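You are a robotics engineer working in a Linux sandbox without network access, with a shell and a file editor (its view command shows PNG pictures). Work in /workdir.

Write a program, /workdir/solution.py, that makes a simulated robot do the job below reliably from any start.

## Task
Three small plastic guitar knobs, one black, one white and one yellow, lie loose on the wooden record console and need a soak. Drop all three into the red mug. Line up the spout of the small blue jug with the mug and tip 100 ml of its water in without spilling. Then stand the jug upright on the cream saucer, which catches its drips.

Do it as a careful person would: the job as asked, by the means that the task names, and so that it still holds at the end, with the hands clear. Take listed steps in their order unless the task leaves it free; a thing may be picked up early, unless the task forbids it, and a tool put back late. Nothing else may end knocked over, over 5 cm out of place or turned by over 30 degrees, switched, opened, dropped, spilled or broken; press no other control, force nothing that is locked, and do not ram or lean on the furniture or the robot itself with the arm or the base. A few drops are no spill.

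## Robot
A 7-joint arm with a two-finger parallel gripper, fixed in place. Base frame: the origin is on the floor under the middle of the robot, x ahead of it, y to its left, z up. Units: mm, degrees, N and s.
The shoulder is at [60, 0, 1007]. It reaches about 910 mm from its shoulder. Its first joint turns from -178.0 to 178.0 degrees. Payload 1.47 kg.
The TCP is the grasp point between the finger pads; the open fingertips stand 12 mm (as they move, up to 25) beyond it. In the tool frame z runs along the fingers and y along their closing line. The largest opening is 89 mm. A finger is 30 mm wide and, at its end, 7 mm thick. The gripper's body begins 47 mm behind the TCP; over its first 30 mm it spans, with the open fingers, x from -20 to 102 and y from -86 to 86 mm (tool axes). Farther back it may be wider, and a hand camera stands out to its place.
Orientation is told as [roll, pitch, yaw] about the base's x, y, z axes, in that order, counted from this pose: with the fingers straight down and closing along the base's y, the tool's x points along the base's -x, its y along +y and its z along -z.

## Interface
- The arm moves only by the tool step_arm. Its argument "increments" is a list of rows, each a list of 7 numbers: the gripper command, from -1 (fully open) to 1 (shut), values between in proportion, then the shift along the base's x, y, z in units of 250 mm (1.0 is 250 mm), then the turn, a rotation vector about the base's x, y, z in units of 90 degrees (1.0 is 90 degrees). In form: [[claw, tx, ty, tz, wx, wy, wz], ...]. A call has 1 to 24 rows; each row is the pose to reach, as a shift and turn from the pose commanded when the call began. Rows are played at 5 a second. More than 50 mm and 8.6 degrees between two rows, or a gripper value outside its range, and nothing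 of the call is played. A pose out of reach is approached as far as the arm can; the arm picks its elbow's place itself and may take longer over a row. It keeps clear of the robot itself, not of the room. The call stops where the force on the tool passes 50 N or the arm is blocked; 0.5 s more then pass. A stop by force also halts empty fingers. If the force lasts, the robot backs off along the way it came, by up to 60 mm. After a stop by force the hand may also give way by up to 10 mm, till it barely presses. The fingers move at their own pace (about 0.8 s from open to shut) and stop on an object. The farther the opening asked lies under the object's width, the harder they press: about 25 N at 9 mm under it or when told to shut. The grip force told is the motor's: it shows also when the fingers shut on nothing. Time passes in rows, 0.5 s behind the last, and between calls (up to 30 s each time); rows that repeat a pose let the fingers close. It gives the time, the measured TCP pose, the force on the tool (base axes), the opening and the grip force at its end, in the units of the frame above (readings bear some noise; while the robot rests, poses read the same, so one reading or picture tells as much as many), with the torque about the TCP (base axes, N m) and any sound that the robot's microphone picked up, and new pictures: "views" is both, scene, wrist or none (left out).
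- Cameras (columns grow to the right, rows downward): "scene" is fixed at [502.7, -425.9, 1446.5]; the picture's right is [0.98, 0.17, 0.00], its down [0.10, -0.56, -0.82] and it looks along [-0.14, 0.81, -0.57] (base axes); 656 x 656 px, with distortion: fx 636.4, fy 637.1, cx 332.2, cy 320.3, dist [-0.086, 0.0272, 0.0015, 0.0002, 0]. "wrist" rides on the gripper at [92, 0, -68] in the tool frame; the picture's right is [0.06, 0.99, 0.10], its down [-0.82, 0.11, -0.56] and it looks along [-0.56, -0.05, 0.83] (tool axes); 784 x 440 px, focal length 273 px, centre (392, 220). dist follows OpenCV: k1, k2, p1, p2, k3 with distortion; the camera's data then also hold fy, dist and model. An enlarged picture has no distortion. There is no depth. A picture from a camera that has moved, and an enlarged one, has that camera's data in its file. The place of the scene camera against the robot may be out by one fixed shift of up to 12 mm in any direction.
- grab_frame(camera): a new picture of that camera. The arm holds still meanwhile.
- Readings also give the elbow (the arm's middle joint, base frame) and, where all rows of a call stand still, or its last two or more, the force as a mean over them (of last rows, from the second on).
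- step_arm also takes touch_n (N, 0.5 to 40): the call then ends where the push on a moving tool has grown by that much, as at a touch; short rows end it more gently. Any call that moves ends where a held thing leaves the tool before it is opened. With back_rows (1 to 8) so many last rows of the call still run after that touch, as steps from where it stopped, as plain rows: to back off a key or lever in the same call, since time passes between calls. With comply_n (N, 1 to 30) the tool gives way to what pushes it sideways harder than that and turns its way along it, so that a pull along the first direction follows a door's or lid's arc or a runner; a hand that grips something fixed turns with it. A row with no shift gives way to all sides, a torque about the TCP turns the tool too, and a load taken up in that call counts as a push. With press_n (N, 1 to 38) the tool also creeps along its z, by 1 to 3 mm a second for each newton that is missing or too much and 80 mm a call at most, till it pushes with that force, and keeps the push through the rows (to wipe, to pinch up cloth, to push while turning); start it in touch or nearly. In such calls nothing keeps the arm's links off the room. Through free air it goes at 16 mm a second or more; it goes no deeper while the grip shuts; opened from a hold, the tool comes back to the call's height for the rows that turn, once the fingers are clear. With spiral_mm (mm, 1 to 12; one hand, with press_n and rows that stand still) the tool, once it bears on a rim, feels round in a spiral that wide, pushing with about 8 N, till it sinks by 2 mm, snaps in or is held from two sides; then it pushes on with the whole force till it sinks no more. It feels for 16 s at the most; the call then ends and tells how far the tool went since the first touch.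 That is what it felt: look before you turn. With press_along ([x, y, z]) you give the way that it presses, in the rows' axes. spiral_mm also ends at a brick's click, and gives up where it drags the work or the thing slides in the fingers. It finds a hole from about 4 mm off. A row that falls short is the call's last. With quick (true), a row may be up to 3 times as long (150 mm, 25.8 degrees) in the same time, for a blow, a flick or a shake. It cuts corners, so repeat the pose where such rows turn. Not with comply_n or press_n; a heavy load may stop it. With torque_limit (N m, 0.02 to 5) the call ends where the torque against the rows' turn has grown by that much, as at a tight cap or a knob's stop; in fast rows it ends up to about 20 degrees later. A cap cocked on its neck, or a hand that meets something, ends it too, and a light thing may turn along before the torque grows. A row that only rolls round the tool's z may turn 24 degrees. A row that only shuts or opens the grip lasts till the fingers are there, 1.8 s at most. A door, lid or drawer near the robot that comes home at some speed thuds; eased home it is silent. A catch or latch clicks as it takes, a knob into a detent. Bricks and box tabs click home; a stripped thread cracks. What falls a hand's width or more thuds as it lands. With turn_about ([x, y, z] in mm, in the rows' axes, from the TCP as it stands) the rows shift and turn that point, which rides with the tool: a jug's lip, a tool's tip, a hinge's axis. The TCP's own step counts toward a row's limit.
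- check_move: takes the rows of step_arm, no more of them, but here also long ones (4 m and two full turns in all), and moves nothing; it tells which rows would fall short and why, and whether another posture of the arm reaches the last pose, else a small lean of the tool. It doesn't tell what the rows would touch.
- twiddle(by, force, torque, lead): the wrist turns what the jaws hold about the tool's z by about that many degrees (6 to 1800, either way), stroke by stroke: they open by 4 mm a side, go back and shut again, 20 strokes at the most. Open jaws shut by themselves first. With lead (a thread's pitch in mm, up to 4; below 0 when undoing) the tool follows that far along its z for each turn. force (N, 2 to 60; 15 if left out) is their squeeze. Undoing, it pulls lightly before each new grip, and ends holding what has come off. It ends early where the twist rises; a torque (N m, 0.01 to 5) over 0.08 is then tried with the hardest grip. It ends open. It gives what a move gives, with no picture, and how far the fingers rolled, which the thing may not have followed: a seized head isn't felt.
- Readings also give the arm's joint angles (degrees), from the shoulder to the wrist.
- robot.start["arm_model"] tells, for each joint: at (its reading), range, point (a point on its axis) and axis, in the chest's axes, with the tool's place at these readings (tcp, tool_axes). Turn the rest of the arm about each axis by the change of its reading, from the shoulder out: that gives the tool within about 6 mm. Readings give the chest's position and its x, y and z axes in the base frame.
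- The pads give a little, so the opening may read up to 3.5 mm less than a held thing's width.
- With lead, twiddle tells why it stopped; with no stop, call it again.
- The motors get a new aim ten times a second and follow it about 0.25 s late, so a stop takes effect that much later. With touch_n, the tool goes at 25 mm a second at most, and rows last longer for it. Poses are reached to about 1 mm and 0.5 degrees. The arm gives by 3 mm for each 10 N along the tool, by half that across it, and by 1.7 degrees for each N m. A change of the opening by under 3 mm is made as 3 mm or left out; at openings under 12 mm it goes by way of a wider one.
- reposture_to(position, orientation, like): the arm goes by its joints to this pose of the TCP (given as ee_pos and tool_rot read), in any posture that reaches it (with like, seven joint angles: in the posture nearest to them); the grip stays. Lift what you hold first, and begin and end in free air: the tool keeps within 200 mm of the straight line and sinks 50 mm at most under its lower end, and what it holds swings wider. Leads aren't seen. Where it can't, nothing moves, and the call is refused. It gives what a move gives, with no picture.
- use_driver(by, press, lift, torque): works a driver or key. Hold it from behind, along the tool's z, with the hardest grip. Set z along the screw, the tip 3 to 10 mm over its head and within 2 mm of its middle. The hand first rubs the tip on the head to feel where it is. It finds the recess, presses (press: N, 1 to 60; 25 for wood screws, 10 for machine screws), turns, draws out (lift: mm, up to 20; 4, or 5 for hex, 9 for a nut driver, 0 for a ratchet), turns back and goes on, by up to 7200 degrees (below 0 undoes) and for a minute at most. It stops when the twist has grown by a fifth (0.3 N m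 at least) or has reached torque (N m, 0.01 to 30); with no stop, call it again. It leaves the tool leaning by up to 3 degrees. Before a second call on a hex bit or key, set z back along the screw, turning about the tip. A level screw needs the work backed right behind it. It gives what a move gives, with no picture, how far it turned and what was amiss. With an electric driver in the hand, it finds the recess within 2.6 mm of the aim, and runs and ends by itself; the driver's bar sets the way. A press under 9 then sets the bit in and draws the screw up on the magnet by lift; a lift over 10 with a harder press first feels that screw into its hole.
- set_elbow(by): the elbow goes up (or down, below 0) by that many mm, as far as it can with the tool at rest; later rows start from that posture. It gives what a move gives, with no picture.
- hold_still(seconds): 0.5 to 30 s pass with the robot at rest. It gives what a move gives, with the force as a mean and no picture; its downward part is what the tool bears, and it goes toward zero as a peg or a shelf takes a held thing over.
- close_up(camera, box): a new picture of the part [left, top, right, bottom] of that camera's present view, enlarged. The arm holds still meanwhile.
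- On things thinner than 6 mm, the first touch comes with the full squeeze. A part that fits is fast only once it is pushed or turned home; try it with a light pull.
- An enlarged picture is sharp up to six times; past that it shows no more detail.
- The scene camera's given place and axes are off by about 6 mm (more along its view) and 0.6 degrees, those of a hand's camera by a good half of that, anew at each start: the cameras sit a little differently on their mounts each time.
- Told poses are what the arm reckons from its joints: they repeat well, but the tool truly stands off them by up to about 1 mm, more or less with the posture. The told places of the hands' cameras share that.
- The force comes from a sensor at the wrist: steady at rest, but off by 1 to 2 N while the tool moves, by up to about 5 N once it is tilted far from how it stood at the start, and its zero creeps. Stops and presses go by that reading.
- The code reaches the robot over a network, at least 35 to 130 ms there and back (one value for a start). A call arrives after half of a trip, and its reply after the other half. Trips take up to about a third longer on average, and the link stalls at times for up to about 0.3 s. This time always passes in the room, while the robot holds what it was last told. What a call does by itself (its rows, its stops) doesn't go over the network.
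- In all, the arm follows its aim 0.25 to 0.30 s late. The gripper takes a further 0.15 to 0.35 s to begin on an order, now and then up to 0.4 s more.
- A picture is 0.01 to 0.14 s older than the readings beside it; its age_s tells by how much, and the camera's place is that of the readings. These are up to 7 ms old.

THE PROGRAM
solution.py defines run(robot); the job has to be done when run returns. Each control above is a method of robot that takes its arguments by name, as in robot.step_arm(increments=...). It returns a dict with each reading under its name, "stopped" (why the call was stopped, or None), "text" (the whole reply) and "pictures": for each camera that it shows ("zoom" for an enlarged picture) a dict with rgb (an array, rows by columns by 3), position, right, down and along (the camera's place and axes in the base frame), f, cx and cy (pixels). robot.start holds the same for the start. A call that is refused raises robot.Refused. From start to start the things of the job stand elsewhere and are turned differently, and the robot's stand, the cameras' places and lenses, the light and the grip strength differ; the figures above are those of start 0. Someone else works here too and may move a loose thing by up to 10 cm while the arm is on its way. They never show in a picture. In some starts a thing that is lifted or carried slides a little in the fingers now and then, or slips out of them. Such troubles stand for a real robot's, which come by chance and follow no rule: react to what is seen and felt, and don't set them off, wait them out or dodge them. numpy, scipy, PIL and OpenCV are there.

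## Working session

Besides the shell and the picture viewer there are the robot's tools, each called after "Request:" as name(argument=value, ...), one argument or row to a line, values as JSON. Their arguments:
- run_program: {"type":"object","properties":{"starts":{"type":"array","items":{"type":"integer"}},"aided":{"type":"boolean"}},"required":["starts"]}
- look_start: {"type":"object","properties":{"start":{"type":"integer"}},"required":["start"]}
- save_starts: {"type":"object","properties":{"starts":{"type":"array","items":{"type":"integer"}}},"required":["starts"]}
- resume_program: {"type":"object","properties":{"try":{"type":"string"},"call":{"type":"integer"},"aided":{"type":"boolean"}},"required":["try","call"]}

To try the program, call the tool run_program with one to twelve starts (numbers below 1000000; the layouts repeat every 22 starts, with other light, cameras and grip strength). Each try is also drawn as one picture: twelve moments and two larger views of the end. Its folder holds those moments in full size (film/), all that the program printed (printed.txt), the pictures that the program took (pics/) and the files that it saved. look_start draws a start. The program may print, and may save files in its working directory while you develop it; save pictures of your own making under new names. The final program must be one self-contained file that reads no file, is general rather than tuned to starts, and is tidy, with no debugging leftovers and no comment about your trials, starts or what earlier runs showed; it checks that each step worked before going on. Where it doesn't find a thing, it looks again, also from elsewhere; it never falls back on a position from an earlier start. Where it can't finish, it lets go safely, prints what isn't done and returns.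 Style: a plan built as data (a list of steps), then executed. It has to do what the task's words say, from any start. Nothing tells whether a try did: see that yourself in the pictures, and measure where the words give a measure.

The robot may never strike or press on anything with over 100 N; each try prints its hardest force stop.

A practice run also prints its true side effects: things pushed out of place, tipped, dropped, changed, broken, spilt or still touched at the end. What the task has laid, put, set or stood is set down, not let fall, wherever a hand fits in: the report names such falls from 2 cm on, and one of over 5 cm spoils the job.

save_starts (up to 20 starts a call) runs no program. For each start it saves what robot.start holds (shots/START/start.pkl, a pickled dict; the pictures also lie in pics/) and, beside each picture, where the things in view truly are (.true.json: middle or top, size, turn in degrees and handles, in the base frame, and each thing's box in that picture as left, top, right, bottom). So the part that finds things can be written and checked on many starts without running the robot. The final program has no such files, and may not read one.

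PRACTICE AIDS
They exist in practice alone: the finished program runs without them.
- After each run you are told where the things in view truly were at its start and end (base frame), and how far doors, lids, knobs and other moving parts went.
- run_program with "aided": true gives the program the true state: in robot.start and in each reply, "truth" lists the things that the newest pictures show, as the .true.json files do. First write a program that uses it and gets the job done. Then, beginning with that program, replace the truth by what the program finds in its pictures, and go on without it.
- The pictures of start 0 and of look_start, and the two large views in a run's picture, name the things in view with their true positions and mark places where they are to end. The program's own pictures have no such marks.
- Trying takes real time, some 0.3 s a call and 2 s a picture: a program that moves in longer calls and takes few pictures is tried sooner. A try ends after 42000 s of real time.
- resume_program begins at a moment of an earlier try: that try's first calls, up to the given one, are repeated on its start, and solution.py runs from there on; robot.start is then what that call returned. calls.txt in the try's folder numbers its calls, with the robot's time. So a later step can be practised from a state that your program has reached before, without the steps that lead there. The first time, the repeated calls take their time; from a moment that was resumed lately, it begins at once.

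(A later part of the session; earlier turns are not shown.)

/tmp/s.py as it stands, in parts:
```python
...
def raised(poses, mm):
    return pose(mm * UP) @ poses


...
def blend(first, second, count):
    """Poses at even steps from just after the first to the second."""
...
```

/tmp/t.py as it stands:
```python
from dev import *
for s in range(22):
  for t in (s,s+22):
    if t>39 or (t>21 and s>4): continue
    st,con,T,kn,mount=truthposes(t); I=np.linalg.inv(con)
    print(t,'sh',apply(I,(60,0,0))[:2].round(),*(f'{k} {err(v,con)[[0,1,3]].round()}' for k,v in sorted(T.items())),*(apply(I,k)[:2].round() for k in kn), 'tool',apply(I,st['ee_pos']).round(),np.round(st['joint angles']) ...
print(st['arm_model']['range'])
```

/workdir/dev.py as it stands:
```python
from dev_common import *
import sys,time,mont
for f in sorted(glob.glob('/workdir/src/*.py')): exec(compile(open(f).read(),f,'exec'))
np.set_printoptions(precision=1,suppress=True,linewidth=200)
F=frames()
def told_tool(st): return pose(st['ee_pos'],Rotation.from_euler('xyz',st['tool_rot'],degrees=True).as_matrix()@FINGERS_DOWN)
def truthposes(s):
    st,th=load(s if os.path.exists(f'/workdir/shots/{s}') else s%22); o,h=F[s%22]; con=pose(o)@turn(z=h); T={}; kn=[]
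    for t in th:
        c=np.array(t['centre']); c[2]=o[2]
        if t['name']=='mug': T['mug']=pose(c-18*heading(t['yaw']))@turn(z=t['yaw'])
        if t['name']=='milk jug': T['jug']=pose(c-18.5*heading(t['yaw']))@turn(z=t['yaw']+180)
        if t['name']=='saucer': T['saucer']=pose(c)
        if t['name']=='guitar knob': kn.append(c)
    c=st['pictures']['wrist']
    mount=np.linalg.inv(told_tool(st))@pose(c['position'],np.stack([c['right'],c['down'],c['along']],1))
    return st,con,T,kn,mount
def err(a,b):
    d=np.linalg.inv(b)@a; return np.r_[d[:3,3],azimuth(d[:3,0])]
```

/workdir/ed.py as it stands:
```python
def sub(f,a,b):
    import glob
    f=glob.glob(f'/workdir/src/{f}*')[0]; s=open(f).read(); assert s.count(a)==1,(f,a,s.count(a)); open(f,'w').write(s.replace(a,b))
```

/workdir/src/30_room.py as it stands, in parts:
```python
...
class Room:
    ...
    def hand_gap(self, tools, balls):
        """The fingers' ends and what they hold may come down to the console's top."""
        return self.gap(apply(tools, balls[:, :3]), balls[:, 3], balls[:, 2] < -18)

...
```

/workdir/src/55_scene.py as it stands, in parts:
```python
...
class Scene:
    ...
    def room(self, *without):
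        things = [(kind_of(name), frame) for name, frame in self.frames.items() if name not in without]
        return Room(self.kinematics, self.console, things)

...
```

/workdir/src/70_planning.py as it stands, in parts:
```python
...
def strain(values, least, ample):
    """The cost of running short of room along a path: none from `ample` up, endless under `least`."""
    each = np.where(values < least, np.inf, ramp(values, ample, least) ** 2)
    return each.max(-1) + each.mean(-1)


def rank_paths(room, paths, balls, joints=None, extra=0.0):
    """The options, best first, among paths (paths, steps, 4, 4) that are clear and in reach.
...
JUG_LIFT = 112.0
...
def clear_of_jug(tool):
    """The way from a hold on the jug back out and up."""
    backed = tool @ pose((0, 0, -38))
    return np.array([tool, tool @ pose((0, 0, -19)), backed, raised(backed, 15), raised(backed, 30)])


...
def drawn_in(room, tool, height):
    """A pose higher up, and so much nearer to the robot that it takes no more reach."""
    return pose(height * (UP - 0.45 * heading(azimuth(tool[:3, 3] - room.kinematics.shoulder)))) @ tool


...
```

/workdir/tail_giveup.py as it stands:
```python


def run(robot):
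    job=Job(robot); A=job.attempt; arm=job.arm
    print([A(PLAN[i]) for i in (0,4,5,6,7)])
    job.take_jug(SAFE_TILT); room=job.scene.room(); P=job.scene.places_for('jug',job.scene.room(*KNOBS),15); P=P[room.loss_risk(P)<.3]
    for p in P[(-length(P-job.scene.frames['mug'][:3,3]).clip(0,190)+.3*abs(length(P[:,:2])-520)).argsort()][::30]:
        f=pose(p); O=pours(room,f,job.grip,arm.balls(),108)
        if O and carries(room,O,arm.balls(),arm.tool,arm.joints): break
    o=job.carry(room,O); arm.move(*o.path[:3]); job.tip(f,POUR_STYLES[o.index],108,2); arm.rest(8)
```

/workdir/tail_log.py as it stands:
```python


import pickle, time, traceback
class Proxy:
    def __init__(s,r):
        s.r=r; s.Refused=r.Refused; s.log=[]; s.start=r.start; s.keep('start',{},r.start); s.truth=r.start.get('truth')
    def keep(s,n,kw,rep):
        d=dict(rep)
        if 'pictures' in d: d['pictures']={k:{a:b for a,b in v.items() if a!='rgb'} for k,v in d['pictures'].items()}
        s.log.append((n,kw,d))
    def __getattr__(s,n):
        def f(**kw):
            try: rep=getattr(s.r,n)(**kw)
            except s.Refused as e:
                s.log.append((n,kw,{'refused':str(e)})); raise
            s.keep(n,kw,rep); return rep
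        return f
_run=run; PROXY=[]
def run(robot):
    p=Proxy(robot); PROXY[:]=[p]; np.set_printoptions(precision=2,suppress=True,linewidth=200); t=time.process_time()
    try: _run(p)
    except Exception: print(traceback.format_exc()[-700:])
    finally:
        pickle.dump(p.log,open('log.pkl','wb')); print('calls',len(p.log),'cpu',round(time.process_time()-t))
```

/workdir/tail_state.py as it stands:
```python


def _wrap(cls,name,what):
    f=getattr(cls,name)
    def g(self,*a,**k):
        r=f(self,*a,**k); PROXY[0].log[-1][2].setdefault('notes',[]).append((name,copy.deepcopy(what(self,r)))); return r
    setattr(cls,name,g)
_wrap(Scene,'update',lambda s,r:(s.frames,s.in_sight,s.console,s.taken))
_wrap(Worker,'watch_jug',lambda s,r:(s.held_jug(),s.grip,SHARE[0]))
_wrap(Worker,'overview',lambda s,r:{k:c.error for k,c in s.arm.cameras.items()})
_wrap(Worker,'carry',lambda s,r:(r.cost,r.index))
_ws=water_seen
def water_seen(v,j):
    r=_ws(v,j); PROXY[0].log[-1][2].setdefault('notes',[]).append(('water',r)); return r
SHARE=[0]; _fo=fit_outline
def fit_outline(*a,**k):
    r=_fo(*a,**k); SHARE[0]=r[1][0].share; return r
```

```bash
cd /workdir && python - <<'E'
from ed import sub
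sub('70','''    """Options that go down to a hold on the jug and lift it: straight up or, where the reach is short, aslant."""
    afloat = raised(tool, 28)
    lifts = [blend(afloat, top, 3) for top in (raised(tool, JUG_LIFT), drawn_in(room, afloat, JUG_LIFT - 28))]
    paths = [[*clear_of_jug(tool)[::-1], afloat, *lift] for lift in lifts]
    aslant = 1 + strain(room.hand_gap(lifts[1], laden_balls), 4, 20)
    return rank_paths(room, paths, balls, extra=np.array([0, aslant]))
''','''    """Options that go down to a hold on the jug and lift it: aslant or less high where reach or headroom is short."""
    afloat = raised(tool, 28)
    tops = raised(tool, JUG_LIFT), drawn_in(room, afloat, JUG_LIFT - 28), drawn_in(room, afloat, 12)
    lifts = np.array([blend(afloat, top, 3) for top in tops])
    paths = [[*clear_of_jug(tool)[::-1], afloat, *lift] for lift in lifts]
    aslant = (1, 2) + strain(room.hand_gap(lifts[1:], laden_balls), 4, 20)
    return rank_paths(room, paths, balls, extra=np.append(0, aslant))
''')
E
python t.py | grep -v '^    '; cat dev_moved.py; nproc
```

```text
036_start239 [ 416.7 -625.3  760.4] [ 414.4 -624.9  760.4] 8.897254300247198
[  4. 122.] 5 671 212 [20, 21, 21] [25, 23, 22]
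[   4. -122.] 0 675 204 [] []
[ 12. 122.] 0 674 227 [] []
[  12. -122.] 5 689 228 [13, 13, 13] [29, 27, 29]
036_start3 [668.6 355.  759.9] [669.1 354.9 753.4] 131.57580714821015
[  4. 122.] 5 186 249 [20, 20, 20] [9, 7, 9]
[   4. -122.] 0 182 249 [] []
[ 12. 122.] 0 46 246 [] []
[  12. -122.] 0 25 245 [] []
036_start224 [627.7 397.7 775.8] [627.9 397.6 769.7] 100.1509048942183
[  4. 122.] 5 677 277 [20, 22, 20] [42, 42, 43]
[   4. -122.] 0 684 277 [] []
[ 12. 122.] 5 690 261 [23, 23, 23] [31, 32, 31]
[  12. -122.] 5 680 261 [18, 18, 18] [32, 32, 31]
from dev import *
rng=np.random.default_rng(2)
for s in range(22):
    st,con,T,kn,mount=truthposes(s); K=Kinematics(st); sc=Scene(K,con); o=[]
    for n in DISHES:
        sc.frames=dict(T); room=sc.room(n); k=T[n][:3,3]; P=k+rng.uniform(40,100,(60,1))*heading(rng.uniform(0,360,60))
        g=np.min([room.gap((P+x*T[n][:3,0])[:,None]+3*UP,r,top_counts=False) for x,r,h in BULK[n]],0); P=P[(g>12)&(apply(np.linalg.inv(con),P)[:,0]>-72+BULK[n][0][1])][:3]
        for p in P:
            sc.frames[n]=pose(p,T[n][:3,:3]); j=jug_grasps(sc,mount,77); c=min([x.cost for x in j],default=99)
            d=knob_drops(sc.room('mug'),sc.frames['mug'],mount)
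            o.append(f"{n[0]}{c:.0f}"+('' if d else 'D')+(f"{apply(np.linalg.inv(con),p)[:2].round()}r{length((p-K.shoulder)[:2]):.0f}" if c==99 else ''))
    print(s,*o,flush=True)
2
```

```bash
cd /workdir && cat src/*.py tail_giveup.py tail_state.py tail_log.py > solution.py
```

```text
(no output)
```

Request:
run_program(
  starts=[239,3,224,307],
  aided=true,
)

```text
start 239: the program ran to its end; ended at 133 s after 77 calls; force stops 0; side effects: milk jug tipped; spilled 29 ml or g; milk jug is still touched; something was spilt; picture: runs/040_start239/film.png
truly, at the start (base frame, mm): guitar knob middle [206.0, -238.0, 766.0], turned -5.0 degrees; mug middle [387.0, -379.0, 807.0], turned -10.0 degrees; guitar knob middle [324.0, -165.0, 766.0], turned 89.0 degrees; guitar knob middle [302.0, -432.0, 766.0], turned -21.0 degrees; milk jug middle [183.0, -393.0, 810.0], turned -131.0 degrees; saucer middle [414.0, -625.0, 770.0], turned 99.0 degrees; record washer felt lips middle [496.0, -267.0, 922.0], slid to -0.0 (shut 0.0, open 4.0); record washer suction arm middle [535.0, -309.0, 929.0], turned to 0.0 degrees (shut 0.0, open 50.0); record washer vacuum switch middle [477.0, 0.0, 826.0], turned to -0.0 degrees (shut 0.0, open 50.0); record washer platter middle [627.0, -135.0, 902.0], turned to -0.0 degrees (shut 0.0, open 360.0); record washer pump button middle [538.0, 38.0, 832.0], slid to -0.0 (shut 0.0, open 3.0); record washer middle [612.0, -149.0, 866.0], turned -138.0 degrees; record washer motor switch middle [581.0, 94.0, 826.0], turned to -0.0 degrees (shut 0.0, open 50.0)
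truly, at the end (base frame, mm): guitar knob middle [206.0, -238.0, 766.0], turned -5.0 degrees; mug middle [387.0, -379.0, 807.0], turned -10.0 degrees; guitar knob middle [324.0, -165.0, 766.0], turned 89.0 degrees; guitar knob middle [302.0, -432.0, 766.0], turned -21.0 degrees; milk jug middle [146.0, -475.0, 945.0], turned -16.0 degrees; saucer middle [414.0, -625.0, 770.0], turned 99.0 degrees; mixer phono mute button middle [112.0, -549.0, 818.0], slid to -0.0 (shut 0.0, open 3.0); mixer phono pan knob middle [136.0, -584.0, 825.0], turned to 135.0 degrees (shut 0.0, open 270.0); mixer phono tone knob middle [166.0, -617.0, 825.0], turned to 135.0 degrees (shut 0.0, open 270.0); mixer phono fader middle [34.0, -471.0, 823.0], slid to 0.0 (shut 0.0, open 70.0); mixer tape mute button middle [73.0, -584.0, 818.0], slid to -0.0 (shut 0.0, open 3.0); mixer tape pan knob middle [97.0, -619.0, 825.0], turned to 135.0 degrees (shut 0.0, open 270.0); mixer phono gain knob middle [195.0, -649.0, 825.0], turned to 135.0 degrees (shut 0.0, open 270.0); mixer tape tone knob middle [127.0, -652.0, 825.0], turned to 135.0 degrees (shut 0.0, open 270.0); mixer tape fader middle [-4.0, -506.0, 823.0], slid to 0.0 (shut 0.0, open 70.0); mixer tape gain knob middle [156.0, -684.0, 825.0], turned to 135.0 degrees (shut 0.0, open 270.0)
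truly, parts that move: record washer felt lips slides from 0 (shut) to 4 (open) mm: -0 at the start, -0 to -0 on the way, -0 at the end; record washer suction arm turns from 0 (shut) to 50 (open) degrees: 0 at the start, 0 to 0 on the way, 0 at the end; record washer vacuum switch turns from 0 (shut) to 50 (open) degrees: -0 at the start, -0 to -0 on the way, -0 at the end; record washer platter turns from 0 (shut) to 360 (open) degrees: -0 at the start, -0 to -0 on the way, -0 at the end; record washer pump button slides from 0 (shut) to 3 (open) mm: -0 at the start, -0 to -0 on the way, -0 at the end; record washer motor switch turns from 0 (shut) to 50 (open) degrees: -0 at the start, -0 to -0 on the way, -0 at the end; mixer phono mute button slides from 0 (shut) to 3 (open) mm: -0 at the start, -0 to -0 on the way, -0 at the end; mixer phono pan knob turns from 0 (shut) to 270 (open) degrees: 135 at the start, 135 to 135 on the way, 135 at the end
The jug held 126 ml; 99 ml were poured.
[True, True, True, True, True]
calls 78 cpu 16

start 3: the program ran to its end; ended at 120 s after 73 calls; force stops 0; side effects: milk jug tipped; spilled 22 ml or g; milk jug was dropped, not set down; something was spilt; picture: runs/040_start3/film.png
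truly, at the start (base frame, mm): guitar knob middle [434.0, 312.0, 759.0], turned -163.0 degrees; mug middle [569.0, 519.0, 800.0], turned -130.0 degrees; guitar knob middle [506.0, 314.0, 759.0], turned -162.0 degrees; guitar knob middle [327.0, 392.0, 759.0], turned 120.0 degrees; milk jug middle [319.0, 281.0, 802.0], turned -65.0 degrees; saucer middle [668.0, 356.0, 762.0], turned -134.0 degrees; mixer phono fader middle [512.0, 63.0, 815.0], slid to 0.0 (shut 0.0, open 70.0); mixer tape fader middle [544.0, 22.0, 815.0], slid to 0.0 (shut 0.0, open 70.0); mixer synth fader middle [576.0, -18.0, 815.0], slid to 0.0 (shut 0.0, open 70.0); mixer drums fader middle [609.0, -59.0, 815.0], slid to 0.0 (shut 0.0, open 70.0); mixer phono mute button middle [595.0, 135.0, 811.0], slid to -0.0 (shut 0.0, open 3.0); mixer tape mute button middle [628.0, 94.0, 811.0], slid to -0.0 (shut 0.0, open 3.0); mixer mic fader middle [641.0, -100.0, 815.0], slid to 0.0 (shut 0.0, open 70.0); mixer synth mute button middle [660.0, 54.0, 811.0], slid to -0.0 (shut 0.0, open 3.0); mixer phono pan knob middle [632.0, 157.0, 817.0], turned to 135.0 degrees (shut 0.0, open 270.0); mixer tape pan knob middle [664.0, 116.0, 817.0], turned to 135.0 degrees (shut 0.0, open 270.0)
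truly, at the end (base frame, mm): guitar knob middle [434.0, 312.0, 759.0], turned -163.0 degrees; mug middle [569.0, 519.0, 800.0], turned -130.0 degrees; guitar knob middle [506.0, 314.0, 759.0], turned -162.0 degrees; guitar knob middle [327.0, 392.0, 759.0], turned 120.0 degrees; milk jug middle [705.0, 336.0, 792.0], turned -71.0 degrees; saucer middle [668.0, 356.0, 762.0], turned -134.0 degrees; mixer phono gain knob middle [701.0, 212.0, 817.0], turned to 135.0 degrees (shut 0.0, open 270.0); mixer phono tone knob middle [666.0, 185.0, 817.0], turned to 135.0 degrees (shut 0.0, open 270.0); mixer phono pan knob middle [632.0, 157.0, 817.0], turned to 135.0 degrees (shut 0.0, open 270.0); mixer phono mute button middle [595.0, 135.0, 811.0], slid to -0.0 (shut 0.0, open 3.0); mixer tape gain knob middle [733.0, 171.0, 817.0], turned to 135.0 degrees (shut 0.0, open 270.0); mixer tape tone knob middle [698.0, 144.0, 817.0], turned to 135.0 degrees (shut 0.0, open 270.0); mixer tape pan knob middle [664.0, 116.0, 817.0], turned to 135.0 degrees (shut 0.0, open 270.0); mixer tape mute button middle [628.0, 94.0, 811.0], slid to -0.0 (shut 0.0, open 3.0); mixer synth gain knob middle [765.0, 130.0, 817.0], turned to 135.0 degrees (shut 0.0, open 270.0); mixer synth tone knob middle [730.0, 103.0, 817.0], turned to 135.0 degrees (shut 0.0, open 270.0)
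truly, parts that move: mixer phono fader slides from 0 (shut) to 70 (open) mm: 0 at the start, 0 to 0 on the way, 0 at the end; mixer tape fader slides from 0 (shut) to 70 (open) mm: 0 at the start, 0 to 0 on the way, 0 at the end; mixer synth fader slides from 0 (shut) to 70 (open) mm: 0 at the start, 0 to 0 on the way, 0 at the end; mixer drums fader slides from 0 (shut) to 70 (open) mm: 0 at the start, 0 to 0 on the way, 0 at the end; mixer phono mute button slides from 0 (shut) to 3 (open) mm: -0 at the start, -0 to -0 on the way, -0 at the end; mixer tape mute button slides from 0 (shut) to 3 (open) mm: -0 at the start, -0 to -0 on the way, -0 at the end; mixer mic fader slides from 0 (shut) to 70 (open) mm: 0 at the start, 0 to 0 on the way, 0 at the end; mixer synth mute button slides from 0 (shut) to 3 (open) mm: -0 at the start, -0 to -0 on the way, -0 at the end
The jug held 143 ml; 106 ml were poured.
[True, True, True, True, True]
try: _run(p)
         ~~~~^^^
  File "solution.py", line 1558, in run
    o=job.carry(room,O); arm.move(*o.path[:3]); job.tip(f,POUR_STYLES[o.index],108,2); arm.rest(8)
  File "solution.py", line 1564, in g
    r=f(self,*a,**k); PROXY[0].log[-1][2].setdefault('notes',[]).append((name,copy.deepcopy(what(self,r)))); return r
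  File "solution.py", line 1196, in carry
    arm.move(*options[0].path[:CARRY_END + 1], degrees=4)
    ~~~~~~~~^^^^^^^^^^^^^^^^^^^^^^^^^^^^^^^^^^^^^^^^^^^^^
  File "solution.py", line 897, in move
    raise Trouble(f"the arm stopped: {stopped}")
<run_path>.Trouble: the arm stopped: stopped in row 5: the held thing left the tool; the commanded pose is now the measured one

calls 74 cpu 15

start 224: the program ran to its end; ended at 134 s after 75 calls; force stops 0; side effects: milk jug tipped; spilled 49 ml or g; milk jug is still touched; something was spilt; picture: runs/040_start224/film.png
truly, at the start (base frame, mm): guitar knob middle [318.0, 252.0, 774.0], turned -132.0 degrees; mug middle [441.0, 383.0, 814.0], turned 103.0 degrees; guitar knob middle [529.0, 253.0, 774.0], turned -51.0 degrees; guitar knob middle [282.0, 328.0, 774.0], turned 88.0 degrees; milk jug middle [407.0, 143.0, 817.0], turned -114.0 degrees; saucer middle [627.0, 398.0, 777.0], turned -6.0 degrees; record washer felt lips middle [309.0, 521.0, 929.0], slid to -0.0 (shut 0.0, open 4.0); record washer suction arm middle [353.0, 556.0, 936.0], turned to 0.0 degrees (shut 0.0, open 50.0); record washer platter middle [186.0, 659.0, 909.0], turned to -0.0 degrees (shut 0.0, open 360.0); record washer middle [198.0, 644.0, 873.0], turned -52.0 degrees
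truly, at the end (base frame, mm): mug middle [441.0, 383.0, 814.0], turned 103.0 degrees; guitar knob middle [529.0, 253.0, 774.0], turned -51.0 degrees; guitar knob middle [282.0, 328.0, 774.0], turned 88.0 degrees; milk jug middle [525.0, 157.0, 961.0], turned 174.0 degrees; saucer middle [627.0, 398.0, 777.0], turned -6.0 degrees; mixer phono mute button middle [566.0, 119.0, 825.0], slid to -0.0 (shut 0.0, open 3.0); mixer phono fader middle [483.0, 46.0, 830.0], slid to 0.0 (shut 0.0, open 70.0); mixer phono pan knob middle [602.0, 141.0, 832.0], turned to 135.0 degrees (shut 0.0, open 270.0); mixer tape mute button middle [599.0, 78.0, 825.0], slid to -0.0 (shut 0.0, open 3.0); mixer tape fader middle [515.0, 6.0, 830.0], slid to 0.0 (shut 0.0, open 70.0); mixer phono tone knob middle [637.0, 168.0, 832.0], turned to 135.0 degrees (shut 0.0, open 270.0); mixer tape pan knob middle [635.0, 100.0, 832.0], turned to 135.0 degrees (shut 0.0, open 270.0); mixer tape tone knob middle [669.0, 128.0, 832.0], turned to 135.0 degrees (shut 0.0, open 270.0); mixer synth mute button middle [631.0, 37.0, 825.0], slid to -0.0 (shut 0.0, open 3.0); mixer synth fader middle [548.0, -35.0, 830.0], slid to 0.0 (shut 0.0, open 70.0); mixer phono gain knob middle [671.0, 196.0, 832.0], turned to 135.0 degrees (shut 0.0, open 270.0)
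truly, parts that move: record washer felt lips slides from 0 (shut) to 4 (open) mm: -0 at the start, -0 to -0 on the way, -0 at the end; record washer suction arm turns from 0 (shut) to 50 (open) degrees: 0 at the start, 0 to 0 on the way, 0 at the end; record washer platter turns from 0 (shut) to 360 (open) degrees: -0 at the start, -0 to -0 on the way, -0 at the end; mixer phono mute button slides from 0 (shut) to 3 (open) mm: -0 at the start, -0 to -0 on the way, -0 at the end; mixer phono pan knob turns from 0 (shut) to 270 (open) degrees: 135 at the start, 135 to 135 on the way, 135 at the end; mixer phono fader slides from 0 (shut) to 70 (open) mm: 0 at the start, 0 to 0 on the way, 0 at the end; mixer phono tone knob turns from 0 (shut) to 270 (open) degrees: 135 at the start, 135 to 135 on the way, 135 at the end; mixer tape mute button slides from 0 (shut) to 3 (open) mm: -0 at the start, -0 to -0 on the way, -0 at the end
The jug held 149 ml; 105 ml were poured.
[True, True, True, True, True]
calls 76 cpu 17

start 307: the program ran to its end; ended at 107 s after 61 calls; force stops 0; side effects: none; picture: runs/040_start307/film.png
truly, at the start (base frame, mm): guitar knob middle [251.0, 275.0, 766.0], turned -127.0 degrees; mug middle [316.0, 501.0, 807.0], turned -131.0 degrees; guitar knob middle [196.0, 347.0, 766.0], turned 173.0 degrees; guitar knob middle [354.0, 422.0, 766.0], turned 56.0 degrees; milk jug middle [328.0, 217.0, 809.0], turned 128.0 degrees; saucer middle [582.0, 553.0, 769.0], turned -170.0 degrees; record washer vacuum switch middle [-34.0, 561.0, 825.0], turned to -0.0 degrees (shut 0.0, open 50.0); record washer pump button middle [-73.0, 621.0, 832.0], slid to -0.0 (shut 0.0, open 3.0); record washer felt lips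 middle [233.0, 588.0, 922.0], slid to -0.0 (shut 0.0, open 4.0); record washer platter middle [98.0, 715.0, 902.0], turned to -0.0 degrees (shut 0.0, open 360.0); record washer motor switch middle [-130.0, 663.0, 825.0], turned to -0.0 degrees (shut 0.0, open 50.0); record washer suction arm middle [274.0, 627.0, 928.0], turned to 0.0 degrees (shut 0.0, open 50.0); record washer middle [112.0, 700.0, 865.0], turned -46.0 degrees
truly, at the end (base frame, mm): guitar knob middle [251.0, 275.0, 766.0], turned -127.0 degrees; mug middle [316.0, 501.0, 807.0], turned -131.0 degrees; guitar knob middle [196.0, 347.0, 766.0], turned 173.0 degrees; guitar knob middle [354.0, 422.0, 766.0], turned 56.0 degrees; milk jug middle [578.0, 529.0, 815.0], turned -90.0 degrees; saucer middle [582.0, 553.0, 769.0], turned -170.0 degrees; mixer phono gain knob middle [623.0, 297.0, 824.0], turned to 135.0 degrees (shut 0.0, open 270.0); record washer suction arm middle [274.0, 627.0, 928.0], turned to 0.0 degrees (shut 0.0, open 50.0); mixer phono tone knob middle [592.0, 266.0, 824.0], turned to 135.0 degrees (shut 0.0, open 270.0); record washer felt lips middle [233.0, 588.0, 922.0], slid to -0.0 (shut 0.0, open 4.0); mixer phono pan knob middle [560.0, 236.0, 824.0], turned to 135.0 degrees (shut 0.0, open 270.0); mixer tape gain knob middle [659.0, 259.0, 824.0], turned to 135.0 degrees (shut 0.0, open 270.0); mixer tape tone knob middle [627.0, 229.0, 824.0], turned to 135.0 degrees (shut 0.0, open 270.0); mixer phono mute button middle [526.0, 211.0, 817.0], slid to -0.0 (shut 0.0, open 3.0); mixer tape pan knob middle [596.0, 199.0, 824.0], turned to 135.0 degrees (shut 0.0, open 270.0); mixer synth gain knob middle [695.0, 222.0, 824.0], turned to 135.0 degrees (shut 0.0,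 open 270.0)
truly, parts that move: record washer vacuum switch turns from 0 (shut) to 50 (open) degrees: -0 at the start, -0 to -0 on the way, -0 at the end; record washer pump button slides from 0 (shut) to 3 (open) mm: -0 at the start, -0 to -0 on the way, -0 at the end; record washer felt lips slides from 0 (shut) to 4 (open) mm: -0 at the start, -0 to -0 on the way, -0 at the end; record washer platter turns from 0 (shut) to 360 (open) degrees: -0 at the start, -0 to -0 on the way, -0 at the end; record washer motor switch turns from 0 (shut) to 50 (open) degrees: -0 at the start, -0 to -0 on the way, -0 at the end; record washer suction arm turns from 0 (shut) to 50 (open) degrees: 0 at the start, 0 to 0 on the way, 0 at the end; mixer phono mute button slides from 0 (shut) to 3 (open) mm: -0 at the start, -0 to -0 on the way, -0 at the end; mixer phono fader slides from 0 (shut) to 70 (open) mm: 0 at the start, 0 to 0 on the way, 0 at the end
The jug held 148 ml; 105 ml were poured.
[True, True, True, True, True]
laces_for('jug',job.scene.room(*KNOBS),15); P=P[room.loss_risk(P)<.3]
    ~~~~~~~~~~~~^^^^^^^^^^^
  File "solution.py", line 1383, in take_jug
    option = self.approach("jug", lambda _: self.travel(jug_grasps(self.scene, arm.mount, last_tilt)))
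  File "solution.py", line 1271, in approach
    option = go(planned[name])
  File "solution.py", line 1383, in <lambda>
    option = self.approach("jug", lambda _: self.travel(jug_grasps(self.scene, arm.mount, last_tilt)))
                                            ~~~~~~~~~~~^^^^^^^^^^^^^^^^^^^^^^^^^^^^^^^^^^^^^^^^^^^^^^
  File "solution.py", line 1187, in travel
    raise Trouble("there is no clear way")
<run_path>.Trouble: there is no clear way

calls 62 cpu 15
```

```bash
cd /workdir && python - <<'E'
from ed import sub
sub('48','[0, 25, 37, 65, 103, 129.5, 148.5, 186, 260]','[0, 27, 41, 69, 104, 129.5, 148.5, 186, 260]')
E
cat src/*.py > solution.py && python -c "import solution" && awk 'length>120' solution.py | wc -l; python -m pyflakes solution.py 2>&1 | head; grep -n -i -E "start [0-9]|trial run|debug|open\(|pickle|truth" solution.py
```

```text
0
python3.13: No module named pyflakes
```

Request:
run_program(
  starts=[308,309,310,311,312,313,314,315,316,317,318],
)

```text
start 308: the program ran to its end; ended at 178 s after 117 calls; force stops 0; side effects: none; picture: runs/041_start308/film.png
truly, at the start (base frame, mm): guitar knob middle [369.0, 162.0, 767.0], turned -94.0 degrees; mug middle [532.0, 334.0, 808.0], turned 68.0 degrees; guitar knob middle [574.0, 252.0, 767.0], turned 101.0 degrees; guitar knob middle [434.0, 425.0, 767.0], turned 29.0 degrees; milk jug middle [369.0, 325.0, 810.0], turned 132.0 degrees; saucer middle [695.0, 442.0, 770.0], turned 135.0 degrees; record washer felt lips middle [301.0, 534.0, 923.0], slid to -0.0 (shut 0.0, open 4.0); record washer suction arm middle [343.0, 572.0, 930.0], turned to 0.0 degrees (shut 0.0, open 50.0); record washer platter middle [171.0, 666.0, 903.0], turned to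 -0.0 degrees (shut 0.0, open 360.0); disc case middle [436.0, 698.0, 1343.0], turned -49.0 degrees; disc case middle [419.0, 714.0, 1343.0], turned -49.0 degrees; record washer middle [184.0, 651.0, 866.0], turned -49.0 degrees; mixer phono mute button middle [579.0, 146.0, 819.0], slid to -0.0 (shut 0.0, open 3.0); mixer phono pan knob middle [614.0, 170.0, 825.0], turned to 135.0 degrees (shut 0.0, open 270.0); mixer phono tone knob middle [647.0, 199.0, 825.0], turned to 135.0 degrees (shut 0.0, open 270.0); mixer phono fader middle [500.0, 69.0, 823.0], slid to 0.0 (shut 0.0, open 70.0)
truly, at the end (base frame, mm): mug middle [532.0, 334.0, 808.0], turned 68.0 degrees; milk jug middle [673.0, 438.0, 817.0], turned 179.0 degrees; saucer middle [695.0, 442.0, 770.0], turned 135.0 degrees; record washer felt lips middle [301.0, 534.0, 923.0], slid to -0.0 (shut 0.0, open 4.0); record washer suction arm middle [343.0, 572.0, 930.0], turned to 0.0 degrees (shut 0.0, open 50.0); mixer phono fader middle [500.0, 69.0, 823.0], slid to 0.0 (shut 0.0, open 70.0); mixer phono mute button middle [579.0, 146.0, 819.0], slid to -0.0 (shut 0.0, open 3.0); mixer phono pan knob middle [614.0, 170.0, 825.0], turned to 135.0 degrees (shut 0.0, open 270.0); mixer phono tone knob middle [647.0, 199.0, 825.0], turned to 135.0 degrees (shut 0.0, open 270.0); mixer tape mute button middle [614.0, 107.0, 819.0], slid to -0.0 (shut 0.0, open 3.0); mixer tape fader middle [535.0, 31.0, 823.0], slid to 0.0 (shut 0.0, open 70.0); mixer phono gain knob middle [680.0, 228.0, 825.0], turned to 135.0 degrees (shut 0.0, open 270.0); mixer tape pan knob middle [648.0, 131.0, 825.0], turned to 135.0 degrees (shut 0.0, open 270.0); mixer tape tone knob middle [681.0, 160.0, 825.0], turned to 135.0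 degrees (shut 0.0, open 270.0); mixer tape gain knob middle [714.0, 189.0, 825.0], turned to 135.0 degrees (shut 0.0, open 270.0); mixer synth mute button middle [648.0, 68.0, 819.0], slid to -0.0 (shut 0.0, open 3.0)
truly, parts that move: record washer felt lips slides from 0 (shut) to 4 (open) mm: -0 at the start, -0 to -0 on the way, -0 at the end; record washer suction arm turns from 0 (shut) to 50 (open) degrees: 0 at the start, 0 to 0 on the way, 0 at the end; record washer platter turns from 0 (shut) to 360 (open) degrees: -0 at the start, -0 to -0 on the way, -0 at the end; mixer phono mute button slides from 0 (shut) to 3 (open) mm: -0 at the start, -0 to -0 on the way, -0 at the end; mixer phono pan knob turns from 0 (shut) to 270 (open) degrees: 135 at the start, 135 to 135 on the way, 135 at the end; mixer phono tone knob turns from 0 (shut) to 270 (open) degrees: 135 at the start, 135 to 135 on the way, 135 at the end; mixer phono fader slides from 0 (shut) to 70 (open) mm: 0 at the start, 0 to 0 on the way, 0 at the end; mixer tape mute button slides from 0 (shut) to 3 (open) mm: -0 at the start, -0 to -0 on the way, -0 at the end
The jug held 137 ml; 98 ml were poured.

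start 309: the program ran to its end; ended at 184 s after 118 calls; force stops 0; side effects: none; picture: runs/041_start309/film.png
truly, at the start (base frame, mm): guitar knob middle [309.0, 286.0, 764.0], turned -175.0 degrees; mug middle [317.0, 504.0, 805.0], turned 37.0 degrees; guitar knob middle [384.0, 142.0, 764.0], turned -171.0 degrees; guitar knob middle [415.0, 368.0, 764.0], turned 1.0 degrees; milk jug middle [409.0, 267.0, 807.0], turned -122.0 degrees; saucer middle [548.0, 529.0, 767.0], turned -66.0 degrees; mixer phono fader middle [477.0, 128.0, 820.0], slid to 0.0 (shut 0.0, open 70.0); mixer tape fader middle [516.0, 93.0, 820.0], slid to 0.0 (shut 0.0, open 70.0); mixer synth fader middle [554.0, 59.0, 820.0], slid to 0.0 (shut 0.0, open 70.0); mixer drums fader middle [593.0, 24.0, 820.0], slid to 0.0 (shut 0.0, open 70.0); mixer phono mute button middle [546.0, 213.0, 816.0], slid to -0.0 (shut 0.0, open 3.0); mixer tape mute button middle [585.0, 179.0, 816.0], slid to -0.0 (shut 0.0, open 3.0); mixer mic fader middle [632.0, -11.0, 820.0], slid to 0.0 (shut 0.0, open 70.0); mixer synth mute button middle [624.0, 144.0, 816.0], slid to -0.0 (shut 0.0, open 3.0); mixer phono pan knob middle [578.0, 241.0, 822.0], turned to 135.0 degrees (shut 0.0, open 270.0); mixer tape pan knob middle [617.0, 207.0, 822.0], turned to 135.0 degrees (shut 0.0, open 270.0)
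truly, at the end (base frame, mm): mug middle [317.0, 504.0, 805.0], turned 37.0 degrees; milk jug middle [557.0, 513.0, 814.0], turned -60.0 degrees; saucer middle [548.0, 529.0, 767.0], turned -66.0 degrees; record washer felt lips middle [224.0, 565.0, 920.0], slid to -0.0 (shut 0.0, open 4.0); record washer suction arm middle [262.0, 608.0, 927.0], turned to 0.0 degrees (shut 0.0, open 50.0); mixer phono mute button middle [546.0, 213.0, 816.0], slid to -0.0 (shut 0.0, open 3.0); mixer phono fader middle [477.0, 128.0, 820.0], slid to 0.0 (shut 0.0, open 70.0); mixer phono pan knob middle [578.0, 241.0, 822.0], turned to 135.0 degrees (shut 0.0, open 270.0); mixer phono tone knob middle [607.0, 274.0, 822.0], turned to 135.0 degrees (shut 0.0, open 270.0); mixer tape mute button middle [585.0, 179.0, 816.0], slid to -0.0 (shut 0.0, open 3.0); mixer phono gain knob middle [637.0, 307.0, 822.0], turned to 135.0 degrees (shut 0.0, open 270.0); mixer tape fader middle [516.0, 93.0, 820.0], slid to 0.0 (shut 0.0, open 70.0); mixer tape pan knob middle [617.0, 207.0, 822.0], turned to 135.0 degrees (shut 0.0, open 270.0); mixer tape tone knob middle [646.0, 239.0, 822.0], turned to 135.0 degrees (shut 0.0, open 270.0); mixer tape gain knob middle [675.0, 272.0, 822.0], turned to 135.0 degrees (shut 0.0, open 270.0); mixer synth mute button middle [624.0, 144.0, 816.0], slid to -0.0 (shut 0.0, open 3.0)
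truly, parts that move: mixer phono fader slides from 0 (shut) to 70 (open) mm: 0 at the start, 0 to 0 on the way, 0 at the end; mixer tape fader slides from 0 (shut) to 70 (open) mm: 0 at the start, 0 to 0 on the way, 0 at the end; mixer synth fader slides from 0 (shut) to 70 (open) mm: 0 at the start, 0 to 0 on the way, 0 at the end; mixer drums fader slides from 0 (shut) to 70 (open) mm: 0 at the start, 0 to 0 on the way, 0 at the end; mixer phono mute button slides from 0 (shut) to 3 (open) mm: -0 at the start, -0 to -0 on the way, -0 at the end; mixer tape mute button slides from 0 (shut) to 3 (open) mm: -0 at the start, -0 to -0 on the way, -0 at the end; mixer mic fader slides from 0 (shut) to 70 (open) mm: 0 at the start, 0 to 0 on the way, 0 at the end; mixer synth mute button slides from 0 (shut) to 3 (open) mm: -0 at the start, -0 to -0 on the way, -0 at the end
The jug held 142 ml; 101 ml were poured.

start 310: the program ran to its end; ended at 186 s after 117 calls; force stops 0; side effects: none; picture: runs/041_start310/film.png
truly, at the start (base frame, mm): guitar knob middle [269.0, -502.0, 767.0], turned 176.0 degrees; mug middle [432.0, -474.0, 807.0], turned -131.0 degrees; guitar knob middle [314.0, -237.0, 767.0], turned -32.0 degrees; guitar knob middle [259.0, -334.0, 767.0], turned 81.0 degrees; milk jug middle [178.0, -466.0, 809.0], turned -158.0 degrees; saucer middle [502.0, -594.0, 769.0], turned 133.0 degrees; record washer vacuum switch middle [488.0, -51.0, 825.0], turned to -0.0 degrees (shut 0.0, open 50.0); record washer pump button middle [549.0, -14.0, 832.0], slid to -0.0 (shut 0.0, open 3.0); record washer felt lips middle [503.0, -318.0, 922.0], slid to -0.0 (shut 0.0, open 4.0); record washer platter middle [635.0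, -189.0, 902.0], turned to -0.0 degrees (shut 0.0, open 360.0); record washer motor switch middle [593.0, 41.0, 825.0], turned to -0.0 degrees (shut 0.0, open 50.0); record washer suction arm middle [540.0, -361.0, 929.0], turned to 0.0 degrees (shut 0.0, open 50.0); record washer middle [620.0, -202.0, 865.0], turned -139.0 degrees
truly, at the end (base frame, mm): mug middle [432.0, -474.0, 807.0], turned -131.0 degrees; milk jug middle [479.0, -595.0, 816.0], turned -170.0 degrees; saucer middle [502.0, -594.0, 769.0], turned 133.0 degrees; record washer felt lips middle [503.0, -318.0, 922.0], slid to -0.0 (shut 0.0, open 4.0); mixer phono mute button middle [114.0, -595.0, 818.0], slid to -0.0 (shut 0.0, open 3.0); mixer phono fader middle [38.0, -516.0, 822.0], slid to 0.0 (shut 0.0, open 70.0); record washer suction arm middle [540.0, -361.0, 929.0], turned to 0.0 degrees (shut 0.0, open 50.0); mixer phono pan knob middle [138.0, -630.0, 824.0], turned to 135.0 degrees (shut 0.0, open 270.0); mixer phono tone knob middle [167.0, -663.0, 824.0], turned to 135.0 degrees (shut 0.0, open 270.0); mixer tape mute button middle [75.0, -629.0, 818.0], slid to -0.0 (shut 0.0, open 3.0); mixer tape fader middle [-1.0, -550.0, 822.0], slid to 0.0 (shut 0.0, open 70.0); mixer phono gain knob middle [196.0, -696.0, 824.0], turned to 135.0 degrees (shut 0.0, open 270.0); mixer tape pan knob middle [99.0, -664.0, 824.0], turned to 135.0 degrees (shut 0.0, open 270.0); mixer tape tone knob middle [128.0, -697.0, 824.0], turned to 135.0 degrees (shut 0.0, open 270.0); mixer tape gain knob middle [157.0, -731.0, 824.0], turned to 135.0 degrees (shut 0.0, open 270.0); mixer synth mute button middle [36.0, -664.0, 818.0], slid to -0.0 (shut 0.0, open 3.0)
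truly, parts that move: record washer vacuum switch turns from 0 (shut) to 50 (open) degrees: -0 at the start, -0 to -0 on the way, -0 at the end; record washer pump button slides from 0 (shut) to 3 (open) mm: -0 at the start, -0 to -0 on the way, -0 at the end; record washer felt lips slides from 0 (shut) to 4 (open) mm: -0 at the start, -0 to -0 on the way, -0 at the end; record washer platter turns from 0 (shut) to 360 (open) degrees: -0 at the start, -0 to -0 on the way, -0 at the end; record washer motor switch turns from 0 (shut) to 50 (open) degrees: -0 at the start, -0 to -0 on the way, -0 at the end; record washer suction arm turns from 0 (shut) to 50 (open) degrees: 0 at the start, 0 to 0 on the way, 0 at the end; mixer phono pan knob turns from 0 (shut) to 270 (open) degrees: 135 at the start, 135 to 135 on the way, 135 at the end; mixer phono tone knob turns from 0 (shut) to 270 (open) degrees: 135 at the start, 135 to 135 on the way, 135 at the end
The jug held 137 ml; 100 ml were poured.

start 311: the program ran to its end; ended at 196 s after 128 calls; force stops 0; side effects: none; picture: runs/041_start311/film.png
truly, at the start (base frame, mm): guitar knob middle [434.0, 312.0, 759.0], turned -163.0 degrees; mug middle [569.0, 519.0, 800.0], turned -130.0 degrees; guitar knob middle [506.0, 314.0, 759.0], turned -162.0 degrees; guitar knob middle [327.0, 392.0, 759.0], turned 120.0 degrees; milk jug middle [319.0, 281.0, 802.0], turned -65.0 degrees; saucer middle [668.0, 356.0, 762.0], turned -134.0 degrees; mixer phono fader middle [512.0, 63.0, 815.0], slid to 0.0 (shut 0.0, open 70.0); mixer tape fader middle [544.0, 22.0, 815.0], slid to 0.0 (shut 0.0, open 70.0); mixer synth fader middle [576.0, -18.0, 815.0], slid to 0.0 (shut 0.0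, open 70.0); mixer phono mute button middle [595.0, 135.0, 811.0], slid to -0.0 (shut 0.0, open 3.0); mixer drums fader middle [609.0, -59.0, 815.0], slid to 0.0 (shut 0.0, open 70.0); mixer tape mute button middle [628.0, 94.0, 811.0], slid to -0.0 (shut 0.0, open 3.0); mixer phono pan knob middle [632.0, 157.0, 817.0], turned to 135.0 degrees (shut 0.0, open 270.0); mixer synth mute button middle [660.0, 54.0, 811.0], slid to -0.0 (shut 0.0, open 3.0); mixer tape pan knob middle [664.0, 116.0, 817.0], turned to 135.0 degrees (shut 0.0, open 270.0); mixer mic fader middle [641.0, -100.0, 815.0], slid to 0.0 (shut 0.0, open 70.0)
truly, at the end (base frame, mm): mug middle [569.0, 519.0, 800.0], turned -130.0 degrees; milk jug middle [679.0, 342.0, 809.0], turned -49.0 degrees; saucer middle [668.0, 356.0, 762.0], turned -134.0 degrees; record washer felt lips middle [340.0, 538.0, 915.0], slid to -0.0 (shut 0.0, open 4.0); record washer suction arm middle [384.0, 574.0, 922.0], turned to 0.0 degrees (shut 0.0, open 50.0); mixer phono mute button middle [595.0, 135.0, 811.0], slid to -0.0 (shut 0.0, open 3.0); mixer phono fader middle [512.0, 63.0, 815.0], slid to 0.0 (shut 0.0, open 70.0); mixer phono pan knob middle [632.0, 157.0, 817.0], turned to 135.0 degrees (shut 0.0, open 270.0); mixer phono tone knob middle [666.0, 185.0, 817.0], turned to 135.0 degrees (shut 0.0, open 270.0); mixer tape mute button middle [628.0, 94.0, 811.0], slid to -0.0 (shut 0.0, open 3.0); mixer phono gain knob middle [701.0, 212.0, 817.0], turned to 135.0 degrees (shut 0.0, open 270.0); mixer tape fader middle [544.0, 22.0, 815.0], slid to 0.0 (shut 0.0, open 70.0); mixer tape pan knob middle [664.0, 116.0, 817.0], turned to 135.0 degrees (shut 0.0, open 270.0); mixer tape tone knob middle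 [698.0, 144.0, 817.0], turned to 135.0 degrees (shut 0.0, open 270.0); mixer tape gain knob middle [733.0, 171.0, 817.0], turned to 135.0 degrees (shut 0.0, open 270.0); mixer synth mute button middle [660.0, 54.0, 811.0], slid to -0.0 (shut 0.0, open 3.0)
truly, parts that move: mixer phono fader slides from 0 (shut) to 70 (open) mm: 0 at the start, 0 to 0 on the way, 0 at the end; mixer tape fader slides from 0 (shut) to 70 (open) mm: 0 at the start, 0 to 0 on the way, 0 at the end; mixer synth fader slides from 0 (shut) to 70 (open) mm: 0 at the start, 0 to 0 on the way, 0 at the end; mixer phono mute button slides from 0 (shut) to 3 (open) mm: -0 at the start, -0 to -0 on the way, -0 at the end; mixer drums fader slides from 0 (shut) to 70 (open) mm: 0 at the start, 0 to 0 on the way, 0 at the end; mixer tape mute button slides from 0 (shut) to 3 (open) mm: -0 at the start, -0 to -0 on the way, -0 at the end; mixer phono pan knob turns from 0 (shut) to 270 (open) degrees: 135 at the start, 135 to 135 on the way, 135 at the end; mixer synth mute button slides from 0 (shut) to 3 (open) mm: -0 at the start, -0 to -0 on the way, -0 at the end
Trying to drop the white knob into the mug: the white knob isn't between the fingers.
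The jug held 129 ml; 100 ml were poured.

start 312: the program ran to its end; ended at 173 s after 117 calls; force stops 0; side effects: none; picture: runs/041_start312/film.png
truly, at the start (base frame, mm): guitar knob middle [318.0, 252.0, 774.0], turned -132.0 degrees; mug middle [441.0, 383.0, 814.0], turned 103.0 degrees; guitar knob middle [529.0, 253.0, 774.0], turned -51.0 degrees; guitar knob middle [282.0, 328.0, 774.0], turned 88.0 degrees; milk jug middle [407.0, 143.0, 817.0], turned -114.0 degrees; saucer middle [627.0, 398.0, 777.0], turned -6.0 degrees; mixer phono fader middle [483.0, 46.0, 830.0], slid to 0.0 (shut 0.0, open 70.0); mixer tape fader middle [515.0, 6.0, 830.0], slid to 0.0 (shut 0.0, open 70.0); mixer synth fader middle [548.0, -35.0, 830.0], slid to 0.0 (shut 0.0, open 70.0); mixer drums fader middle [580.0, -76.0, 830.0], slid to 0.0 (shut 0.0, open 70.0); mixer phono mute button middle [566.0, 119.0, 825.0], slid to -0.0 (shut 0.0, open 3.0); mixer tape mute button middle [599.0, 78.0, 825.0], slid to -0.0 (shut 0.0, open 3.0); mixer mic fader middle [612.0, -116.0, 830.0], slid to 0.0 (shut 0.0, open 70.0); mixer synth mute button middle [631.0, 37.0, 825.0], slid to -0.0 (shut 0.0, open 3.0); mixer phono pan knob middle [602.0, 141.0, 832.0], turned to 135.0 degrees (shut 0.0, open 270.0); mixer tape pan knob middle [635.0, 100.0, 832.0], turned to 135.0 degrees (shut 0.0, open 270.0)
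truly, at the end (base frame, mm): mug middle [441.0, 383.0, 814.0], turned 103.0 degrees; milk jug middle [627.0, 382.0, 823.0], turned -79.0 degrees; saucer middle [627.0, 398.0, 777.0], turned -6.0 degrees; record washer felt lips middle [309.0, 521.0, 930.0], slid to -0.0 (shut 0.0, open 4.0); record washer suction arm middle [353.0, 556.0, 936.0], turned to 0.0 degrees (shut 0.0, open 50.0); mixer phono mute button middle [566.0, 119.0, 825.0], slid to -0.0 (shut 0.0, open 3.0); mixer phono fader middle [483.0, 46.0, 830.0], slid to 0.0 (shut 0.0, open 70.0); mixer phono pan knob middle [602.0, 141.0, 832.0], turned to 135.0 degrees (shut 0.0, open 270.0); mixer phono tone knob middle [637.0, 168.0, 832.0], turned to 135.0 degrees (shut 0.0, open 270.0); mixer phono gain knob middle [671.0, 196.0, 832.0], turned to 135.0 degrees (shut 0.0, open 270.0); mixer tape mute button middle [599.0, 78.0, 825.0], slid to -0.0 (shut 0.0, open 3.0); mixer tape fader middle [515.0, 6.0, 830.0], slid to 0.0 (shut 0.0, open 70.0); mixer tape pan knob middle [635.0, 100.0, 832.0], turned to 135.0 degrees (shut 0.0, open 270.0); mixer tape tone knob middle [669.0, 128.0, 832.0], turned to 135.0 degrees (shut 0.0, open 270.0); mixer tape gain knob middle [703.0, 155.0, 832.0], turned to 135.0 degrees (shut 0.0, open 270.0); record washer platter middle [186.0, 659.0, 909.0], turned to -0.0 degrees (shut 0.0, open 360.0)
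truly, parts that move: mixer phono fader slides from 0 (shut) to 70 (open) mm: 0 at the start, 0 to 0 on the way, 0 at the end; mixer tape fader slides from 0 (shut) to 70 (open) mm: 0 at the start, 0 to 0 on the way, 0 at the end; mixer synth fader slides from 0 (shut) to 70 (open) mm: 0 at the start, 0 to 0 on the way, 0 at the end; mixer drums fader slides from 0 (shut) to 70 (open) mm: 0 at the start, 0 to 0 on the way, 0 at the end; mixer phono mute button slides from 0 (shut) to 3 (open) mm: -0 at the start, -0 to -0 on the way, -0 at the end; mixer tape mute button slides from 0 (shut) to 3 (open) mm: -0 at the start, -0 to -0 on the way, -0 at the end; mixer mic fader slides from 0 (shut) to 70 (open) mm: 0 at the start, 0 to 0 on the way, 0 at the end; mixer synth mute button slides from 0 (shut) to 3 (open) mm: -0 at the start, -0 to -0 on the way, -0 at the end
The jug held 148 ml; 100 ml were poured.

start 313: the program ran to its end; ended at 184 s after 116 calls; force stops 0; side effects: none; picture: runs/041_start313/film.png
truly, at the start (base frame, mm): guitar knob middle [398.0, -237.0, 777.0], turned 175.0 degrees; mug middle [473.0, -342.0, 817.0], turned 84.0 degrees; guitar knob middle [367.0, -278.0, 777.0], turned 22.0 degrees; guitar knob middle [546.0, -474.0, 777.0], turned -32.0 degrees; milk jug middle [237.0, -448.0, 819.0], turned -117.0 degrees; saucer middle [548.0, -644.0, 779.0], turned -23.0 degrees; record washer felt lips middle [580.0, -297.0, 932.0], slid to -0.0 (shut 0.0, open 4.0); mixer phono fader middle [139.0, -544.0, 832.0], slid to 0.0 (shut 0.0, open 70.0); record washer suction arm middle [622.0, -336.0, 938.0], turned to 0.0 degrees (shut 0.0, open 50.0); mixer phono mute button middle [224.0, -615.0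, 827.0], slid to -0.0 (shut 0.0, open 3.0); mixer tape fader middle [104.0, -582.0, 832.0], slid to 0.0 (shut 0.0, open 70.0)
truly, at the end (base frame, mm): mug middle [473.0, -342.0, 817.0], turned 84.0 degrees; milk jug middle [532.0, -622.0, 825.0], turned 158.0 degrees; saucer middle [548.0, -644.0, 779.0], turned -23.0 degrees; record washer felt lips middle [580.0, -297.0, 932.0], slid to -0.0 (shut 0.0, open 4.0); record washer suction arm middle [622.0, -336.0, 938.0], turned to 0.0 degrees (shut 0.0, open 50.0); mixer phono mute button middle [224.0, -615.0, 827.0], slid to -0.0 (shut 0.0, open 3.0); mixer phono fader middle [139.0, -544.0, 832.0], slid to 0.0 (shut 0.0, open 70.0); mixer phono pan knob middle [251.0, -647.0, 834.0], turned to 135.0 degrees (shut 0.0, open 270.0); mixer phono tone knob middle [284.0, -676.0, 834.0], turned to 135.0 degrees (shut 0.0, open 270.0); mixer tape mute button middle [188.0, -653.0, 827.0], slid to -0.0 (shut 0.0, open 3.0); mixer tape fader middle [104.0, -582.0, 832.0], slid to 0.0 (shut 0.0, open 70.0); mixer phono gain knob middle [316.0, -706.0, 834.0], turned to 135.0 degrees (shut 0.0, open 270.0); mixer tape pan knob middle [216.0, -685.0, 834.0], turned to 135.0 degrees (shut 0.0, open 270.0); mixer tape tone knob middle [248.0, -715.0, 834.0], turned to 135.0 degrees (shut 0.0, open 270.0); mixer tape gain knob middle [281.0, -744.0, 834.0], turned to 135.0 degrees (shut 0.0, open 270.0); mixer synth mute button middle [153.0, -691.0, 827.0], slid to -0.0 (shut 0.0, open 3.0)
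truly, parts that move: record washer felt lips slides from 0 (shut) to 4 (open) mm: -0 at the start, -0 to -0 on the way, -0 at the end; mixer phono fader slides from 0 (shut) to 70 (open) mm: 0 at the start, 0 to 0 on the way, 0 at the end; record washer suction arm turns from 0 (shut) to 50 (open) degrees: 0 at the start, 0 to 0 on the way, 0 at the end; mixer phono mute button slides from 0 (shut) to 3 (open) mm: -0 at the start, -0 to -0 on the way, -0 at the end; mixer tape fader slides from 0 (shut) to 70 (open) mm: 0 at the start, 0 to 0 on the way, 0 at the end; mixer phono pan knob turns from 0 (shut) to 270 (open) degrees: 135 at the start, 135 to 135 on the way, 135 at the end; mixer phono tone knob turns from 0 (shut) to 270 (open) degrees: 135 at the start, 135 to 135 on the way, 135 at the end; mixer phono gain knob turns from 0 (shut) to 270 (open) degrees: 135 at the start, 135 to 135 on the way, 135 at the end
The jug held 144 ml; 98 ml were poured.

start 314: the program ran to its end; ended at 171 s after 115 calls; force stops 0; side effects: none; picture: runs/041_start314/film.png
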